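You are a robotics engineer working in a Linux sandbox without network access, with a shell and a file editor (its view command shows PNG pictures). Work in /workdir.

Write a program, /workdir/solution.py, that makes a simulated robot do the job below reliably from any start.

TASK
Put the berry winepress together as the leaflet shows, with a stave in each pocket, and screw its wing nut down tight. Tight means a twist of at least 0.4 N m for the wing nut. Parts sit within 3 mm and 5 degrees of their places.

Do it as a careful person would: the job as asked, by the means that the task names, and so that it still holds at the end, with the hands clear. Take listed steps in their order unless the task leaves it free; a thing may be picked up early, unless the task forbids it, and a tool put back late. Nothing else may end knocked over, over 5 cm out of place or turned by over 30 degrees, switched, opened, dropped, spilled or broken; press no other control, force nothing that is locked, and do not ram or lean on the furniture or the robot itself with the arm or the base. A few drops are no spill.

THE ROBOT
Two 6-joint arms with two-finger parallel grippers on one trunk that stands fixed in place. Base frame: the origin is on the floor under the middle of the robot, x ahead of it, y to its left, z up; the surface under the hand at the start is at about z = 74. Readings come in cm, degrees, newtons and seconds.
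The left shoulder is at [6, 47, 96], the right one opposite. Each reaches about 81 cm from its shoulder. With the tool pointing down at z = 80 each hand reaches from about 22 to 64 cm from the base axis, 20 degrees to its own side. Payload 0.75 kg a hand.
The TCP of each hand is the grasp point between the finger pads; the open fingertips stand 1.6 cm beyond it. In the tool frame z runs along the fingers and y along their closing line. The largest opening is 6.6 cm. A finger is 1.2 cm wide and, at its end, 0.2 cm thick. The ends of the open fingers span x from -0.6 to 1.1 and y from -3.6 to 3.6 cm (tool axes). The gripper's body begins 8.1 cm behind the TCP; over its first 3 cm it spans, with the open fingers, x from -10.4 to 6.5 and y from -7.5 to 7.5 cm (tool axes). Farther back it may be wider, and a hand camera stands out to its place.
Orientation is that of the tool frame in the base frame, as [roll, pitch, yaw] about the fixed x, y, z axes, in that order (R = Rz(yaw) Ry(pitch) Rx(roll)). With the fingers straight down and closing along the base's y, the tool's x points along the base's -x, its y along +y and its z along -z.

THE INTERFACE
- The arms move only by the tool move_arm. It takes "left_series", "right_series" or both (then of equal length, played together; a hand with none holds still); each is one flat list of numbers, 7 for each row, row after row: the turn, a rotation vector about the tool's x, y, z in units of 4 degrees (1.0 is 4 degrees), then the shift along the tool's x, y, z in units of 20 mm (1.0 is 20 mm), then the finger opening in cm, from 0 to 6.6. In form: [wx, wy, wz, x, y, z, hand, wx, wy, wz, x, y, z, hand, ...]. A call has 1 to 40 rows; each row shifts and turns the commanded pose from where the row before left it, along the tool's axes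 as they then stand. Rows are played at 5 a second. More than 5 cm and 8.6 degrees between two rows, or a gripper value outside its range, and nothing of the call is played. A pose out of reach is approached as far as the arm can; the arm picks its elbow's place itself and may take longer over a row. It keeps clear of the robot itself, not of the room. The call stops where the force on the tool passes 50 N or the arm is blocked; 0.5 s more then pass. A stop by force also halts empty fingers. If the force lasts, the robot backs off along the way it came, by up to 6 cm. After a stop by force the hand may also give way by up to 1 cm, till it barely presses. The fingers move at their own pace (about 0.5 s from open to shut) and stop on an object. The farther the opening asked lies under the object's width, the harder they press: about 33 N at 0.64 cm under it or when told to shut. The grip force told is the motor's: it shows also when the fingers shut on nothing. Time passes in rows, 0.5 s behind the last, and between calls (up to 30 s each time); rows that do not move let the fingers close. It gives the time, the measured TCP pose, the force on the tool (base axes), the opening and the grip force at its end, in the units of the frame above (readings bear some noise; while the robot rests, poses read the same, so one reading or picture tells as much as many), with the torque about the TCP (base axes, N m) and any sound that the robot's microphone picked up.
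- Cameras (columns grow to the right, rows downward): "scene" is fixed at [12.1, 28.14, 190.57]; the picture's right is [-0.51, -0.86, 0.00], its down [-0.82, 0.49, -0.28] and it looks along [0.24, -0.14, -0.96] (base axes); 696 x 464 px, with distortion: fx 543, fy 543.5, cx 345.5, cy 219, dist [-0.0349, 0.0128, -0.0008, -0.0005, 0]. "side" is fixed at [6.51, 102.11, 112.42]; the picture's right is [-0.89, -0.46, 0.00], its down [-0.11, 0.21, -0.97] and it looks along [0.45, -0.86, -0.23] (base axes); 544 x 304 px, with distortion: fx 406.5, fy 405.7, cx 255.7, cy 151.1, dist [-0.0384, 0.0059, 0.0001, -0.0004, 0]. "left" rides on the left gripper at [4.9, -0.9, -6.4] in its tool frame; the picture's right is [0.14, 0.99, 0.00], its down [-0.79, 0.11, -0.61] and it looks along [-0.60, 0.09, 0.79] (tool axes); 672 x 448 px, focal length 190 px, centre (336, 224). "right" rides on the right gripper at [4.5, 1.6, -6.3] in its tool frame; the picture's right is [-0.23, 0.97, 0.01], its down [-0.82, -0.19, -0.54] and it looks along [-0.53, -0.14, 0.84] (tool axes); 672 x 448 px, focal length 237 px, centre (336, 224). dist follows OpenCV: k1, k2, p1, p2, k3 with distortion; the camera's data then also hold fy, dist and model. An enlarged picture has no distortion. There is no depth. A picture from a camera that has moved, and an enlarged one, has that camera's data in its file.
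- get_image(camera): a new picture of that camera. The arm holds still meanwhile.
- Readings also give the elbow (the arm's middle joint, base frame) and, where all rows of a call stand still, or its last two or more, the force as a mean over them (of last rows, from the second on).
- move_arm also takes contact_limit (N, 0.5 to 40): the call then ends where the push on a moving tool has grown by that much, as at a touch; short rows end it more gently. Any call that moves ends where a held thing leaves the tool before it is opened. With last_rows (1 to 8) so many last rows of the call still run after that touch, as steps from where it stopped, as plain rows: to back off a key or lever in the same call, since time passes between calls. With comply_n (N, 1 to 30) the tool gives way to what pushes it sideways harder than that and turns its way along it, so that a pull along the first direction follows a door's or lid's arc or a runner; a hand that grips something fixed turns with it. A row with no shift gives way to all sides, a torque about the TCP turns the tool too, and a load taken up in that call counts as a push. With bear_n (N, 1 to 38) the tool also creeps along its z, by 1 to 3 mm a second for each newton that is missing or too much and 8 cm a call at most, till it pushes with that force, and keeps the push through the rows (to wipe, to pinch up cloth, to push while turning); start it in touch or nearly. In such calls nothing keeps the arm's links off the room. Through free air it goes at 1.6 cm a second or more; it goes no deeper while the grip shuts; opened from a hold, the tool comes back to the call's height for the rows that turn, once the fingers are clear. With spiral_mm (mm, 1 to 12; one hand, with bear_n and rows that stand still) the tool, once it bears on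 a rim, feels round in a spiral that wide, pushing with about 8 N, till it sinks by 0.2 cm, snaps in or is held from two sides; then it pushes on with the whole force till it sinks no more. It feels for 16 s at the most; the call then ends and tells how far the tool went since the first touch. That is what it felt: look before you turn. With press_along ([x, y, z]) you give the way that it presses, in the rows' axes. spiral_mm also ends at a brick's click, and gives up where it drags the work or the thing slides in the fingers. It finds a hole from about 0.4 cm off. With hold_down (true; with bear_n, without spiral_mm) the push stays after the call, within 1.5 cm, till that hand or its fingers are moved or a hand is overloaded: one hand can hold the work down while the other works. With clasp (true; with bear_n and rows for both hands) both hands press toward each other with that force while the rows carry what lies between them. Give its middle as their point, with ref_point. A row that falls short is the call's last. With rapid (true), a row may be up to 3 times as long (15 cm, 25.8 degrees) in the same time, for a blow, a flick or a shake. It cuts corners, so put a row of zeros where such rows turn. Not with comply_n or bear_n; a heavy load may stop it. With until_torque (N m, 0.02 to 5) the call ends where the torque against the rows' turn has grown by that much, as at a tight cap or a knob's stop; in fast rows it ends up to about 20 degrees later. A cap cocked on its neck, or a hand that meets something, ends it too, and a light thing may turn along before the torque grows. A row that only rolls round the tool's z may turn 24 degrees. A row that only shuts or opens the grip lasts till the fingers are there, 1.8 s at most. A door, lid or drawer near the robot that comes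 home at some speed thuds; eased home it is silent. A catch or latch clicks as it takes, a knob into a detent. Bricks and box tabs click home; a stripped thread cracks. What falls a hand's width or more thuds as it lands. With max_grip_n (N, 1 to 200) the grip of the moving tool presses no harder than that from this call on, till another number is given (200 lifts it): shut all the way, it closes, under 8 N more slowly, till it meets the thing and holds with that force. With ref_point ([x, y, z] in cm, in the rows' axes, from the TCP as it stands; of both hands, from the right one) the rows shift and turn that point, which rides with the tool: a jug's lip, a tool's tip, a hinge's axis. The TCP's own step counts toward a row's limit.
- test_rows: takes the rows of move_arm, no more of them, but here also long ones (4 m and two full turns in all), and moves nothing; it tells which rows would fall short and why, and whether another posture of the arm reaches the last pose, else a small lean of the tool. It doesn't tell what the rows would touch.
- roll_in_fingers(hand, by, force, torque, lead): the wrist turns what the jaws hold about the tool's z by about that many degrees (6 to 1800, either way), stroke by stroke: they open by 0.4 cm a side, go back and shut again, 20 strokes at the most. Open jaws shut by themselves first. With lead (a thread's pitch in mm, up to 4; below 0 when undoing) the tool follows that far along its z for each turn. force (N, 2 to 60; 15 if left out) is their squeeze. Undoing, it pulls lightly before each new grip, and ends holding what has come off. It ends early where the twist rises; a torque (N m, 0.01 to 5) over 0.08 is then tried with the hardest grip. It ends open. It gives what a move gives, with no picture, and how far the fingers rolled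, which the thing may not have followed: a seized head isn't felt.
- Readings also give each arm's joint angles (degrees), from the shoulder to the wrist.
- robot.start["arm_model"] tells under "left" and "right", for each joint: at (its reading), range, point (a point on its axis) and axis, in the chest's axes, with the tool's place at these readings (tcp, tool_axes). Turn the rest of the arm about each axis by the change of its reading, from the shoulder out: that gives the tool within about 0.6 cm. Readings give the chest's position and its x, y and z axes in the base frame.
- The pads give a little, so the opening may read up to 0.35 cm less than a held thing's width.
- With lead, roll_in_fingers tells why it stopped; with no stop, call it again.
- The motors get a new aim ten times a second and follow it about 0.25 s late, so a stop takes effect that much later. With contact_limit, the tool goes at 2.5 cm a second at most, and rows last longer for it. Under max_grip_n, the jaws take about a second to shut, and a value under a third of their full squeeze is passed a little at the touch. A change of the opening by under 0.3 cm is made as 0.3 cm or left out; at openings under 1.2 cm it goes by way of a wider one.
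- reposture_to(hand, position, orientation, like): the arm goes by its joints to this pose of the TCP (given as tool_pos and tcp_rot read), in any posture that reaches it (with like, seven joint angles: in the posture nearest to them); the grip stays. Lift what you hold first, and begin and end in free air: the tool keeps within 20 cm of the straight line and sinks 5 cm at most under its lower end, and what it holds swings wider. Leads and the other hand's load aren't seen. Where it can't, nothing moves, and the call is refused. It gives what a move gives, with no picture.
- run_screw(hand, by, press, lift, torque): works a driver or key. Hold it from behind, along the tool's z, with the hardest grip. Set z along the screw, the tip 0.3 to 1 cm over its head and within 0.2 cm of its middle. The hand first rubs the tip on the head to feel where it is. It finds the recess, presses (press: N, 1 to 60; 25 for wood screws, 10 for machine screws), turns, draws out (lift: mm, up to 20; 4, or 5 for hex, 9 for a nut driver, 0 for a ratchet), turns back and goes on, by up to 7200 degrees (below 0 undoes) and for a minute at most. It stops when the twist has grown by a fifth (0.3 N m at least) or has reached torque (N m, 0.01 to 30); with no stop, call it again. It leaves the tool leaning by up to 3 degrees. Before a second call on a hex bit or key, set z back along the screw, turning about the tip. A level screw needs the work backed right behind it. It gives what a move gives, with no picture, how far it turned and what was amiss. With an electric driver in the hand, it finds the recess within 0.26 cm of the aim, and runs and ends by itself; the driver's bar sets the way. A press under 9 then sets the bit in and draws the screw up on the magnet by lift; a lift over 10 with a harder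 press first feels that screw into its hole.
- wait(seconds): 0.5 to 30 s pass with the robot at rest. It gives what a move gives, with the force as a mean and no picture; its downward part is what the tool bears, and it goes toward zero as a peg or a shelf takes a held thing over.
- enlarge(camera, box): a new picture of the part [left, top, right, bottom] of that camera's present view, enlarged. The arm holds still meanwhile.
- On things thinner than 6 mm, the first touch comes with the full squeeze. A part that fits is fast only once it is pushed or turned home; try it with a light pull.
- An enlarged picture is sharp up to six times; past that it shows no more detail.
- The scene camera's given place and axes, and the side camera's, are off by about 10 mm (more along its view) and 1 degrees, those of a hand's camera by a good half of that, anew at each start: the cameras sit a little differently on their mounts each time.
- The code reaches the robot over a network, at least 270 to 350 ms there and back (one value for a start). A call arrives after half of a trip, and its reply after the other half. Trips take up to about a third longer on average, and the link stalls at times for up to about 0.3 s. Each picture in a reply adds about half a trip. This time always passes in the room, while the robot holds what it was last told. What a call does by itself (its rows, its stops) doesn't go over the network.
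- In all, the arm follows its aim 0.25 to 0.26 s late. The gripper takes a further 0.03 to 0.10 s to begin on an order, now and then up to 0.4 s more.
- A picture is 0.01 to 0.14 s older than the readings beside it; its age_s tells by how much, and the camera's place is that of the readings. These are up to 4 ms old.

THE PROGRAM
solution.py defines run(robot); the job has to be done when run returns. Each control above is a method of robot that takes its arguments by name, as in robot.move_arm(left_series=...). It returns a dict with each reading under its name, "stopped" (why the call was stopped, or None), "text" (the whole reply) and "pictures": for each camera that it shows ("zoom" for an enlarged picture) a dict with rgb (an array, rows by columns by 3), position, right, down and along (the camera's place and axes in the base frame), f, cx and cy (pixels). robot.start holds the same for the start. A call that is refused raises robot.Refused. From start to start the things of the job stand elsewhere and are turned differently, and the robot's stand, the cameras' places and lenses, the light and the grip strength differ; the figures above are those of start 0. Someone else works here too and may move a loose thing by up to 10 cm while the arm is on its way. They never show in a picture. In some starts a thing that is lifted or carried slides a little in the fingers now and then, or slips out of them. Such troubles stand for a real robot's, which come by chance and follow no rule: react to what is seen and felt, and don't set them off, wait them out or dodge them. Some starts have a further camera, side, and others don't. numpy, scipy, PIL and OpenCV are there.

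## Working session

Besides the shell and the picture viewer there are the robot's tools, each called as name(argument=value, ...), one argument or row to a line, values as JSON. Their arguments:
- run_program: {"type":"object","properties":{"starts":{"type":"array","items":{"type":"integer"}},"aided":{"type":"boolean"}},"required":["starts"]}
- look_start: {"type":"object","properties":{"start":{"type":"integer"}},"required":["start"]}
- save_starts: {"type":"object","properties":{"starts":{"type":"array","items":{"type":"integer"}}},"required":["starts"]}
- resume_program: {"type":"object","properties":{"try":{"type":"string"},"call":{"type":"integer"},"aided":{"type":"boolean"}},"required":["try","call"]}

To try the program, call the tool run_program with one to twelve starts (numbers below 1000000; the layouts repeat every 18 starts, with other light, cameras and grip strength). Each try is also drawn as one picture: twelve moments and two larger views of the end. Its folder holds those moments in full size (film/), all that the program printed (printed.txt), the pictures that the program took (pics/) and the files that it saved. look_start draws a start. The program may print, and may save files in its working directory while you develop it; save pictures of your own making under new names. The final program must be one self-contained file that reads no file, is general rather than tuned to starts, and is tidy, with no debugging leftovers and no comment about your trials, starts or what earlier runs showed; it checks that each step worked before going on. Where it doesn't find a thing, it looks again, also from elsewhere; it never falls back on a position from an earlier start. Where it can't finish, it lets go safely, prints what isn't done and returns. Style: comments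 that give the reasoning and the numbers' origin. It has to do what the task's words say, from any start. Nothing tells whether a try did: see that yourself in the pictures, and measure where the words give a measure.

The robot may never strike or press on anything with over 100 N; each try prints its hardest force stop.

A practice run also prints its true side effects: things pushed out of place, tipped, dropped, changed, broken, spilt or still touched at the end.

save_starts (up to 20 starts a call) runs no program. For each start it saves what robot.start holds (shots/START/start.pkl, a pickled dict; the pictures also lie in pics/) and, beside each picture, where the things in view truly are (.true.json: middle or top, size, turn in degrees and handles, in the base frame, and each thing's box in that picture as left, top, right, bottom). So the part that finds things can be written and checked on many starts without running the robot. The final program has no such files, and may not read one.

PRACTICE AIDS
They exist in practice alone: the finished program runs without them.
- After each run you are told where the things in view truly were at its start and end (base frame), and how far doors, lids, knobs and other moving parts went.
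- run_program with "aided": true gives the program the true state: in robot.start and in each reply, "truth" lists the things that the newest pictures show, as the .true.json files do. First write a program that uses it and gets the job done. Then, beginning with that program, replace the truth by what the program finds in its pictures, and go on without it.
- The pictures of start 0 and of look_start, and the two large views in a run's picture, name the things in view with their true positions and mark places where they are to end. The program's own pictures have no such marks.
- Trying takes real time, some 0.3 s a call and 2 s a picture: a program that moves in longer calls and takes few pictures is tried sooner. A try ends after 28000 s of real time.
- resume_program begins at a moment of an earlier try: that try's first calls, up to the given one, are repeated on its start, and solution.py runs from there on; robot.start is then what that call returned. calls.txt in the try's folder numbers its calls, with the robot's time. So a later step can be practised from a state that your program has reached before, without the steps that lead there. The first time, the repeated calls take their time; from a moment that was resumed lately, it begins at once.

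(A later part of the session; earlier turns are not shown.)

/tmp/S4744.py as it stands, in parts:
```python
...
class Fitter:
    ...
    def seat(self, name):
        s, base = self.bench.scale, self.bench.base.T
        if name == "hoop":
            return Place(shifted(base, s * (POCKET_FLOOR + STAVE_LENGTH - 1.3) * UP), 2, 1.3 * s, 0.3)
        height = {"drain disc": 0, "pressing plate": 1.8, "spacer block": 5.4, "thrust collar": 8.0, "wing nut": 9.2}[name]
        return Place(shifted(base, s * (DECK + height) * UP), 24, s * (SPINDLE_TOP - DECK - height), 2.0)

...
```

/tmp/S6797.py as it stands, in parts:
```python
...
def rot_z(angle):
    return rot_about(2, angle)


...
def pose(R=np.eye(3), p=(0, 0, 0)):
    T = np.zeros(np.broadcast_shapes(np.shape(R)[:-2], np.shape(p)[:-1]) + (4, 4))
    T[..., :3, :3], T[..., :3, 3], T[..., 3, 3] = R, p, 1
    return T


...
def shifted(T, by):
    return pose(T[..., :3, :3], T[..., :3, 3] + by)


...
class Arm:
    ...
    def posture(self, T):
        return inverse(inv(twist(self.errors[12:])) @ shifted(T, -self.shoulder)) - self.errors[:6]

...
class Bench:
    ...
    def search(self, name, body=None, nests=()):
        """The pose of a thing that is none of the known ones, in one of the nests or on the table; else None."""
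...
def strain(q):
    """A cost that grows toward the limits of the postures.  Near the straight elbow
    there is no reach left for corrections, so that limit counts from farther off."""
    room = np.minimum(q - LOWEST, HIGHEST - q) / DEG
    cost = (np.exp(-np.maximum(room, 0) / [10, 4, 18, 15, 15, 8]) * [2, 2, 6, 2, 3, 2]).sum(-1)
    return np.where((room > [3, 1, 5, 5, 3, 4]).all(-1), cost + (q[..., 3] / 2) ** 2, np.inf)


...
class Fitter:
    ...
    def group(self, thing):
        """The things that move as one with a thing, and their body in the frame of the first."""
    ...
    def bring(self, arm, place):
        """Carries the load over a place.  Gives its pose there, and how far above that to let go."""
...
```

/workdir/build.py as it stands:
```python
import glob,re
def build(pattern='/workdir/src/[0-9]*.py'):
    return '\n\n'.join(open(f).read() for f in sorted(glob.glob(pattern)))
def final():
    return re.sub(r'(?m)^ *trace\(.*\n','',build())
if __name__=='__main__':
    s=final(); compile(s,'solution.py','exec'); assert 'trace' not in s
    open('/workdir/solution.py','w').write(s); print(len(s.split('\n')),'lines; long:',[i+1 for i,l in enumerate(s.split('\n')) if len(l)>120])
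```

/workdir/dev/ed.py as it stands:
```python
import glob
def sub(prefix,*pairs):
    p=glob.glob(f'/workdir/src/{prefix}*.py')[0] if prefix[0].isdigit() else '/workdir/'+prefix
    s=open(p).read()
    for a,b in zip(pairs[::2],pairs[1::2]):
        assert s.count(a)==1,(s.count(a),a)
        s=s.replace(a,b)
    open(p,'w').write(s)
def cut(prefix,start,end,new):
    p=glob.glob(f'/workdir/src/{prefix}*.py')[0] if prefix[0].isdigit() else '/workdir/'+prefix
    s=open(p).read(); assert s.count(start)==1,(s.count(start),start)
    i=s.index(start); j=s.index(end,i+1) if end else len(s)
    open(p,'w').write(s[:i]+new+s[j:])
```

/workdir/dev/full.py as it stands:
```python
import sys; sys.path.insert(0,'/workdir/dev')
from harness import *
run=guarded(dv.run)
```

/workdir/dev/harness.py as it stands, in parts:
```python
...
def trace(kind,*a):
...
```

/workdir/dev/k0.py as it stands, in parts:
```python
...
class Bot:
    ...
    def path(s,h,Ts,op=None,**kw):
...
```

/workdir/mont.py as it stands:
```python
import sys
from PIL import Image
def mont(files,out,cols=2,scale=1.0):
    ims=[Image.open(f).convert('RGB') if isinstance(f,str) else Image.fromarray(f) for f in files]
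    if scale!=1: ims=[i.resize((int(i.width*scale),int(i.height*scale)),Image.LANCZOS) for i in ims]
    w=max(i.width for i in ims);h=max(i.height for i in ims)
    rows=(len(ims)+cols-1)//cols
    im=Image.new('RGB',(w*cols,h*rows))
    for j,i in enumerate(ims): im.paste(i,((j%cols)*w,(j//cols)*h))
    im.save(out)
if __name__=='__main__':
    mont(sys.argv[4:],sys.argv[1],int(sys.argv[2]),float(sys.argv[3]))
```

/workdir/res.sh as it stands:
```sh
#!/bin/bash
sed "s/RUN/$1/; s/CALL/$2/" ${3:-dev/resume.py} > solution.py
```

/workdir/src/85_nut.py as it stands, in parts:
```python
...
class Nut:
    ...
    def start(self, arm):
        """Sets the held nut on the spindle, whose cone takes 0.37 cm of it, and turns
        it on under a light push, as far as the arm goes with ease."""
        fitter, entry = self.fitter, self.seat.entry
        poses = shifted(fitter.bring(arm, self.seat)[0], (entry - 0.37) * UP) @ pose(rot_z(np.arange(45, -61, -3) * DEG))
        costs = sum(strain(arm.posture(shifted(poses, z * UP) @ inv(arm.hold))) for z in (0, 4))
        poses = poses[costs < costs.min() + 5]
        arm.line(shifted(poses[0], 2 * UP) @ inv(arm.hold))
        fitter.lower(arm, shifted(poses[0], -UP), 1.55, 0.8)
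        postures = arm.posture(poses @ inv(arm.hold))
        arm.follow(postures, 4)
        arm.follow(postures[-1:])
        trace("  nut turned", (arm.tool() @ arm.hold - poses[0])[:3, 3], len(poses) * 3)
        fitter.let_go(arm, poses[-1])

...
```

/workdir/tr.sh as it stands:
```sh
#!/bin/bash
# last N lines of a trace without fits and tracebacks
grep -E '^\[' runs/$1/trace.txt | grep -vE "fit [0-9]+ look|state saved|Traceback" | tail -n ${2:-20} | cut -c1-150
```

```bash
cd /workdir && ./tr.sh 036_start31 30; ls runs/036_start31/states; grep -B12 -A25 "^\[470\]" runs/036_start31/trace.txt | cut -c1-170; cat dev/dv.py | head -40; cat dev/resume.py
```

```text
[578]   slid [-0.07 -0.05 -0.03  0.24 -0.11 -0.19] 0.75 [0.05 0.04 0.03]
[579]   down -0.32 [0.07 0.1  0.01] [-7.5, -9.2, 8.4]
[580]   down -0.63 [0.25 0.24 0.  ] [-10.1, -12.6, 9.1]
[581]   down -0.93 [0.27 0.3  0.  ] [-9.7, -11.0, 13.5]
[584]   slid [-0.    0.02  0.01 -0.04  0.33  0.03] 0.76 [0.05 0.04 0.03]
[589]   sits [-0.13  0.05  0.01  0.2  -0.03  0.  ]
[589] PLAN thrust collar 0 1.7 left (0, 33, 0, 3.4, 0) 
[593]   fit 33 anchor base 0.66 435 [55.76  9.59 73.25] yaw 7.6 lean 0.0 sd [0.07 0.09 0.05]
[596]   fit 34 take thrust collar 0.71 123 [32.86 -0.09 73.31] yaw -120.0 lean 0.2 sd [0.05 0.04 0.05]
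[596]   moved by [-0.03 -0.01 -0.01 -0.   -0.   -0.  ]
[600]    settle 2 [-0.04 -0.07  0.05] [ 0.03 -0.06  0.15]
[600]   gripped 3.24 3.4 [ 0.06 -0.12  0.12]
[602]   travel left crowding 0.1 (9, 25)
[605]   slid [-0.02 -0.    0.02 -0.18  0.18  0.11] 0.74 [0.04 0.04 0.03]
[605]   over place: lift 4.6 fall 0.00
[609]    settle 2 [ 0.13 -0.01  0.28] [ 0.03 -0.02  0.27]
[609]   slid [ 0.01 -0.01 -0.   -0.08  0.22  0.04] 0.73 [0.04 0.04 0.03]
[610]   down 1.9 [-0.06 -0.03  1.95] [0.3, 2.0, 5.2]
[611]   down 0.3 [-0.06  0.02  0.39] [-1.3, 0.8, 3.8]
[612]   down -0.08 [ 0.01 -0.05  0.14] [3.3, -1.0, 6.4]
[614]   slid [-0.03  0.    0.02 -0.28 -0.28  0.19] 0.44 [0.06 0.04 0.04]
[619]   sits [ 0.07  0.01  0.   -0.22 -0.05 -0.  ]
[619] PLAN wing nut 0 8.0 right (-20, 55, 0, 3.2, 1) 
[623]   fit 39 anchor base 0.63 233 [55.84  9.73 73.37] yaw 7.6 lean 0.0 sd [0.08 0.1  0.06]
[626]   fit 40 take wing nut 0.83 181 [51.6  -7.12 73.28] yaw 110.6 lean 0.0 sd [0.06 0.05 0.05]
[626]   moved by [-0.04  0.03 -0.03 -0.   -0.   -0.  ]
[631]    settle 3 [ 0.09 -0.2   0.17] [ 0.03 -0.06  0.1 ]
[631]   gripped 3.08 3.18 [ 0.17 -0.02  0.1 ]
[637]   slid [ 0.    0.01 -0.05  0.2   0.27  0.46] 0.53 [0.05 0.06 0.03]
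[637]   over place: lift 4.0 fall 0.00
389.pkl
422.pkl
459.pkl
473.pkl
514.pkl
553.pkl
589.pkl
619.pkl
[450]   down 0.28 [ 0.07 -0.05  0.48] [-4.7, 3.7, -0.1]
[451]   down -0.2 [ 0.07 -0.06  0.15] [1.4, -3.0, 3.6]
[453]   fit 10 look hoop 0.66 552 [55.84  9.61 84.21] yaw 7.5 lean 0.2 sd [0.04 0.03 0.03]
[453]   slid [ 0.01  0.02 -0.01  0.12  0.12  0.03] 0.66 [0.04 0.03 0.03]
[459]   fit 11 look hoop 0.73 763 [55.73  9.67 83.99] yaw 8.3 lean 0.1 sd [0.03 0.04 0.03]
[459]   sits [-0.07  0.01 -0.07  0.03 -0.11  0.7 ]
[459] state saved at t 1005.4
[459] PLAN pressing plate 0 1.6 left (0, 33, 0, 3.8, 0) 
[461]   fit 12 take pressing plate 0.79 253 [36.65 14.06 73.31] yaw -135.0 lean 0.0 sd [0.04 0.04 0.04]
[461]   moved by [ 0.03 -0.04  0.01  0.   -0.    0.  ]
[468]    settle 5 [ 0.11 -0.13  0.19] [ 0.05 -0.03  0.05]
[468]   gripped 3.67 3.82 [ 0.05 -0.1   0.04]
[470] !! move_arm ['stopped in row 1 (left hand): the held thing left the tool; the commanded pose is now the measured one'] [[4.0, -0.7, -0.6], [1.9, 2.1, 1.3]]
[470] TROUBLE stopped in row 1 (left hand): the held thing left the tool; the commanded pose is now the measured one
[473] state saved at t 1033.5
[479]   fit 13 examine pressing plate 0.35 165 [54.76 10.19 79.99] yaw 7.6 lean 0.0 sd [0.4  0.28 1.15]
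[480]   fit 14 examine pressing plate 0.81 267 [36.54 14.03 73.32] yaw -0.0 lean 0.1 sd [0.06 0.06 0.26]
[480] PLAN pressing plate 0 1.6 left (0, 33, 0, 3.8, 0) 
[483]   fit 15 anchor base 0.58 541 [55.82  9.61 73.23] yaw 7.5 lean 0.0 sd [0.08 0.1  0.06]
[486]   fit 16 take pressing plate 0.79 251 [36.48 14.04 73.32] yaw -135.0 lean 0.0 sd [0.05 0.04 0.04]
[486]   moved by [ 0.04 -0.05  0.01  0.   -0.    0.  ]
[490]    settle 2 [-0.05 -0.05  0.15] [-0.06  0.05  0.09]
[490]   gripped 3.63 3.82 [-0.05  0.    0.09]
[492]   travel left crowding 0.1 (9, 38)
[495]   fit 17 look pressing plate 0.75 483 [55.61  9.66 92.34] yaw -7.5 lean 0.2 sd [0.03 0.04 0.03]
[495]   slid [-0.02  0.    0.03  0.25  0.28 -0.16] 0.75 [0.03 0.04 0.03]
[495]   over place: lift 11.2 fall 0.00
[499]    settle 2 [-0.1  -0.06  0.14] [-0.09 -0.07  0.1 ]
[499]   fit 18 look pressing plate 0.77 478 [55.72  9.62 91.36] yaw -7.6 lean 0.2 sd [0.03 0.04 0.03]
[499]   slid [-0.01  0.02  0.   -0.04  0.04  0.03] 0.77 [0.03 0.04 0.03]
[500]   down 8.48 [ 0.03 -0.02  8.62] [3.6, -4.0, 6.3]
[501]   down 6.88 [-0.04  0.06  6.94] [-0.8, 0.1, 3.9]
[502]   down 5.28 [-0.03 -0.    5.46] [3.6, -3.8, 5.8]
[503]   down 3.68 [-0.02 -0.04  3.84] [3.1, -1.8, 4.6]
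[504]   down 2.08 [-0.02 -0.04  2.27] [3.8, -2.8, 4.7]
[505]   down 0.48 [ 0.03 -0.15  0.64] [3.7, -3.9, 5.5]
[506]   down -0.15 [ 0.  -0.1 -0. ] [4.6, -4.8, 5.8]
[508]   fit 19 look pressing plate 0.53 159 [55.76  9.58 81.18] yaw -7.5 lean 0.5 sd [0.08 0.04 0.04]
[508]   slid [ 0.    0.01 -0.01 -0.02  0.59  0.01] 0.53 [0.08 0.04 0.04]
import sys; sys.path.insert(0,'/workdir')
import pickle, os
import build
open('/tmp/S%d.py'%os.getpid(),'w').write(build.build()); exec(compile(build.build(),'/tmp/S%d.py'%os.getpid(),'exec'))
from mont import mont
np.set_printoptions(precision=2,suppress=True,linewidth=220)
def camT(c):
    R=np.stack([c['right'],c['down'],c['along']],1); u,_,v=np.linalg.svd(R); return pose(u@v,c['position'])
def draw(view,body,T,others=(),im=None,z=1,txt=None):
    if im is None: im=cv2.resize((255*(view.rgb/255.)**.75).astype(np.uint8),None,fx=z,fy=z,interpolation=cv2.INTER_CUBIC)
    o=Outline(view,body,T,others,1500)
    if len(o):
        g,w=o.offsets(view,2)
        for p,gi,wi in zip(o.pixels,g,w):
            c=(0,255,255) if abs(gi)<1.5 and wi>.3 else (255,255,0)
            cv2.circle(im,tuple(int(round(v)) for v in ((p+.5)*z-.5)*16),12,c,-1,cv2.LINE_AA,4)
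    if txt: cv2.putText(im,txt,(5,22),0,.7,(255,255,255),2)
    return im
def render(view,things,step=2):
    px=np.mgrid[0:view.size[1]:step,0:view.size[0]:step][::-1].transpose(1,2,0).astype(float)
    c=cast(things,view.T[:3,3],view.rays(px.reshape(-1,2)))[1]
    return cv2.resize(np.nan_to_num(c).reshape(px.shape[0],px.shape[1],3).clip(0,255).astype(np.uint8),tuple(view.size),interpolation=0)
def bundle(make,par,free,obs,reaches,sig=0.3,verbose=True):
    """obs: list of dict(view,T,slack,others,s). Solves model params and poses."""
    for reach in reaches:
        n=len(free); Hs=np.eye(n)/sig**2; gs=np.zeros(n); keep=[]; cache={}
        for o in obs:
            s=o.get('s',1)
            if s not in cache:
                cache[s]=(make(par,s),[make({**par,k:par[k]+1e-5},s) for k in free])
            body,alts=cache[s]; v=o['view']; T=o['T']
            ol=Outline(v,body,T,o.get('others',()),3000)
            if len(ol)<12: keep.append(None); continue
            eye=apply(inv(T),v.T[:3,3]); allp=body.edges(eye)[0]
            from scipy.spatial import cKDTree
            idx=cKDTree(allp).query(ol.local)[1]
            gap,worth=ol.offsets(v,reach)
            depth=(apply(T,ol.local)-v.T[:3,3])@v.T[:3,2]; skew=(ol.normals*(ol.pixels-v.middle)).sum(1)
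            pull=np.c_[ol.normals*v.f,-skew]/depth[:,None]@v.T[:3,:3].T@T[:3,:3]
            J=np.c_[pull,np.cross(ol.local,pull)]
import sys; sys.path.insert(0,'/workdir/dev')
from harness import *
@guarded
def run(robot):
    load_state(robot,'/workdir/runs/RUN/states/CALL.pkl'); Job(H.bench).work()
    H.bench.fold()
```

```bash
cd /workdir && python - <<'E'
import sys; sys.path.insert(0,'dev')
from ed import *
sub('85','''        fitter, entry = self.fitter, self.seat.entry
        poses = shifted(fitter.bring(arm, self.seat)[0], (entry - 0.37) * UP) @ pose(rot_z(np.arange(45, -61, -3) * DEG))
        costs = sum(strain(arm.posture(shifted(poses, z * UP) @ inv(arm.hold))) for z in (0, 4))
        poses = poses[costs < costs.min() + 5]
''','''        fitter, turns = self.fitter, np.arange(45, -61, -3) * DEG
        poses = shifted(fitter.bring(arm, self.seat)[0], (self.seat.entry - 0.37) * UP) @ pose(rot_z(turns))
        costs = sum(strain(arm.posture(shifted(poses, z * UP) @ inv(arm.hold))) for z in (0, 2))
        poses = poses[(costs < costs.min() + 5) | (turns == 0)]
''')
E
./res.sh 036_start31 619
```

```text
(no output)
```

resume_program(
  try="036_start31",
  call=619,
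  aided=true,
)

```text
start 31: the program ran to its end; ended at 1462 s after 55 calls; force stops 1, the hardest at 58 N; side effects: none; picture: runs/037_start31/film.png
truly, at the start (base frame, cm): stave middle [33.8, 41.5, 78.4], turned 95.0 degrees; stave middle [34.1, 37.3, 78.4], turned 95.0 degrees; stave middle [34.4, 33.1, 78.4], turned 95.0 degrees; stave middle [34.8, 28.9, 78.4], turned 95.0 degrees; stave middle [35.1, 24.6, 78.4], turned 95.0 degrees; stave middle [41.7, -6.1, 78.4], turned 89.0 degrees; stave middle [41.7, -10.3, 78.4], turned 89.0 degrees; stave middle [41.6, -14.6, 78.4], turned 90.0 degrees; stave middle [41.5, -18.8, 78.4], turned 89.0 degrees; stave middle [41.4, -23.1, 78.4], turned 89.0 degrees; drain disc middle [48.6, 58.0, 74.2], turned 16.0 degrees; pressing plate middle [36.7, 14.4, 75.2], turned 145.0 degrees; spacer block middle [67.4, -39.7, 74.7], turned 110.0 degrees; thrust collar middle [61.8, -7.9, 73.9], turned -102.0 degrees; hoop middle [57.0, 30.3, 75.2], turned -25.0 degrees; wing nut middle [51.9, -6.6, 75.1], turned -69.0 degrees
truly, at the end (base frame, cm): stave middle [55.2, 15.4, 81.1], turned 8.0 degrees; stave middle [53.5, 5.5, 81.1], turned -28.0 degrees; stave middle [58.4, 14.9, 81.1], turned -28.0 degrees; stave middle [51.2, 7.9, 81.1], turned -64.0 degrees; stave middle [52.2, 14.0, 81.1], turned 44.0 degrees; stave middle [61.2, 9.3, 81.1], turned 80.0 degrees; stave middle [60.7, 12.5, 81.1], turned 116.0 degrees; stave middle [50.7, 11.1, 81.1], turned 80.0 degrees; stave middle [59.6, 6.4, 81.1], turned 44.0 degrees; stave middle [56.7, 5.0, 81.1], turned 8.0 degrees; drain disc middle [55.9, 10.2, 80.2], turned -96.0 degrees; pressing plate middle [37.6, 13.9, 75.2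], turned 145.0 degrees; spacer block middle [55.9, 10.2, 82.5], turned -152.0 degrees; thrust collar middle [61.4, -8.1, 73.9], turned -102.0 degrees; hoop middle [56.0, 10.1, 85.9], turned -82.0 degrees; wing nut middle [51.9, -6.6, 75.1], turned -69.0 degrees
A step did not work: something is in the right hand's way.
A step did not work: something is in the right hand's way.
A step did not work: something is in the right hand's way.
A step did not work: something is in the right hand's way.
A step did not work: something is in the right hand's way.
A step did not work: something is in the right hand's way.
A step did not work: something is in the right hand's way.
```

```bash
cd /workdir && python - <<'E'
import glob,re,numpy as np
for f in sorted(glob.glob('runs/*/trace.txt')):
    last=None;n=0
    for l in open(f):
        if 'PLAN' in l: last=l.strip()[:60]
        if 'gripped' in l: n+=1; g=l.split(']')[0]
        m=re.search(r'slid \[(.*?)\]',l)
        if m:
            try: v=np.array(m.group(1).split(),float)
            except: continue
            if len(v)==6 and (np.abs(v[:3]).max()>.35 or np.abs(v[3:]).max()>5): print(f[5:17],n,last,'|',l.strip()[:80])
        if '!!' in l and 'held thing' in l: print(f[5:17],n,last,'| DROP',g,l.strip()[:50])
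        if 'no longer' in l: print(f[5:17],n,last,'| MOVED')
E
```

```text
017_start1/t 4 None | DROP [438 [442] !! move_arm stopped in row 7 (right hand): t
027_start17/ 2 [120] PLAN drain disc 0 6.0 left (0, 41, 0, 2.5, 0) | [131]   slid [ 0.04  0.    0.39  0.55 -0.33 -0.48] 0.5
034_start22/ 2 [118] PLAN stave 9 5.2 left (0, 55, 0, 0.9, 0) | [130]   slid [-0.22  0.03  0.37 -0.11 -0.52 -0.28] 0.72 [0.12 0.04 0.04]
034_start25/ 4 [186] PLAN stave 9 4.1 right (0, 48, 0, 0.9, 0) | [200]   slid [-0.13  0.02  0.36 -0.35  0.17 -0.31] 0.76 [0.06 0.05 0.05]
034_start25/ 15 [547] PLAN spacer block 0 3.0 right (0, 41, 0, 5.2, 0) | DROP [554 [557] !! move_arm stopped in row 5 (right hand): t
034_start25/ 18 [644] PLAN wing nut 0 4.0 right (20, 41, 0, 3.0, 1) | [664]   slid [ 0.01 -0.   -0.38  0.39  7.56 -0.23] 0.28 [0.07 0.08 0.04]
034_start26/ 4 [184] PLAN stave 0 3.0 left (0, 48, 0, 0.9, 0) | [199]   slid [-0.4   0.04  0.08  0.55 -0.79  0.8 ] 0.7 [0.09 0.04 0.05]
034_start26/ 5 [230] PLAN stave 3 2.0 left (0, 33, 0, 0.9, 0) | [243]   slid [-0.4   0.02  0.03  0.73 -0.14  1.68] 0.81 [0.1  0.07 0.06]
034_start26/ 10 [354] PLAN stave 1 1.9 left (0, 33, 0, 0.9, 0) | [364]   slid [-0.37  0.03 -0.03  0.34  0.61  1.08] 0.83 [0.06 0.05 0.05]
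034_start26/ 15 [449] PLAN stave 5 1.4 left (0, 24, 0, 0.9, 0) | [459]   slid [-0.4   0.07 -0.21  0.28  0.78  0.83] 0.7 [0.09 0.04 0.05]
035_start27/ 14 [438] PLAN pressing plate 0 0.9 right (0, 24, 0, 3.4, 0) | [448]   slid [-0.09 -0.03  0.15  0.92 17.48 -0.55] 0.71 [0.04 0.04 0.03]
036_start31/ 3 [459] PLAN pressing plate 0 1.6 left (0, 33, 0, 3.8, 0) | DROP [468 [470] !! move_arm ['stopped in row 1 (left hand): 
```

```bash
cd /workdir && ls runs/035_start27 runs/035_start27/film; tail -3 runs/035_start27/calls.txt | cut -c1-200; df -h . | tail -1; ls runs | tr '\n' ' '
```

```text
runs/035_start27:
calls.txt
film
film.png
fits
pics
printed.txt
solution.py
states
trace.txt

runs/035_start27/film:
00_0s.png
01_52s.png
02_112s.png
03_178s.png
04_271s.png
05_384s.png
06_591s.png
07_819s.png
08_1007s.png
09_1188s.png
10_1465s.png
11_1628s.png
778 1620.4 s move_arm
779 1626.9 s move_arm
780 1627.2 s enlarge
/dev/vda        252G   15G   67G  18% /
002_start1 003_start1 005_start1 006_start1 006_start10 006_start2 006_start4 007_start1 007_start2 007_start4 008_start1 009_start1 010_start0 011_start1 011_start11 011_start3 012_start1 012_start11 013_start1 014_start1 015_start1 016_start1 017_start1 018_start1 019_start1 020_start1 021_start1 022_start1 023_start1 024_start1 025_start0 025_start2 025_start3 025_start4 025_start5 025_start6 025_start7 025_start8 025_start9 026_start1 026_start10 026_start11 026_start12 026_start13 026_start14 026_start15 026_start16 026_start17 027_start0 027_start17 027_start5 027_start6 028_start17 029_start5 030_start5 031_start5 032_start5 033_start5 034_start22 034_start24 034_start25 034_start26 035_start27 035_start28 035_start30 035_start31 035_start35 035_start54 036_start31 037_start31 
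```

```bash
cd /workdir && rm -rf runs/0[012]*/pics runs/0[012]*/fits/*.pkl; du -sh runs; cp dev/full.py solution.py
```

```text
11G	runs
```

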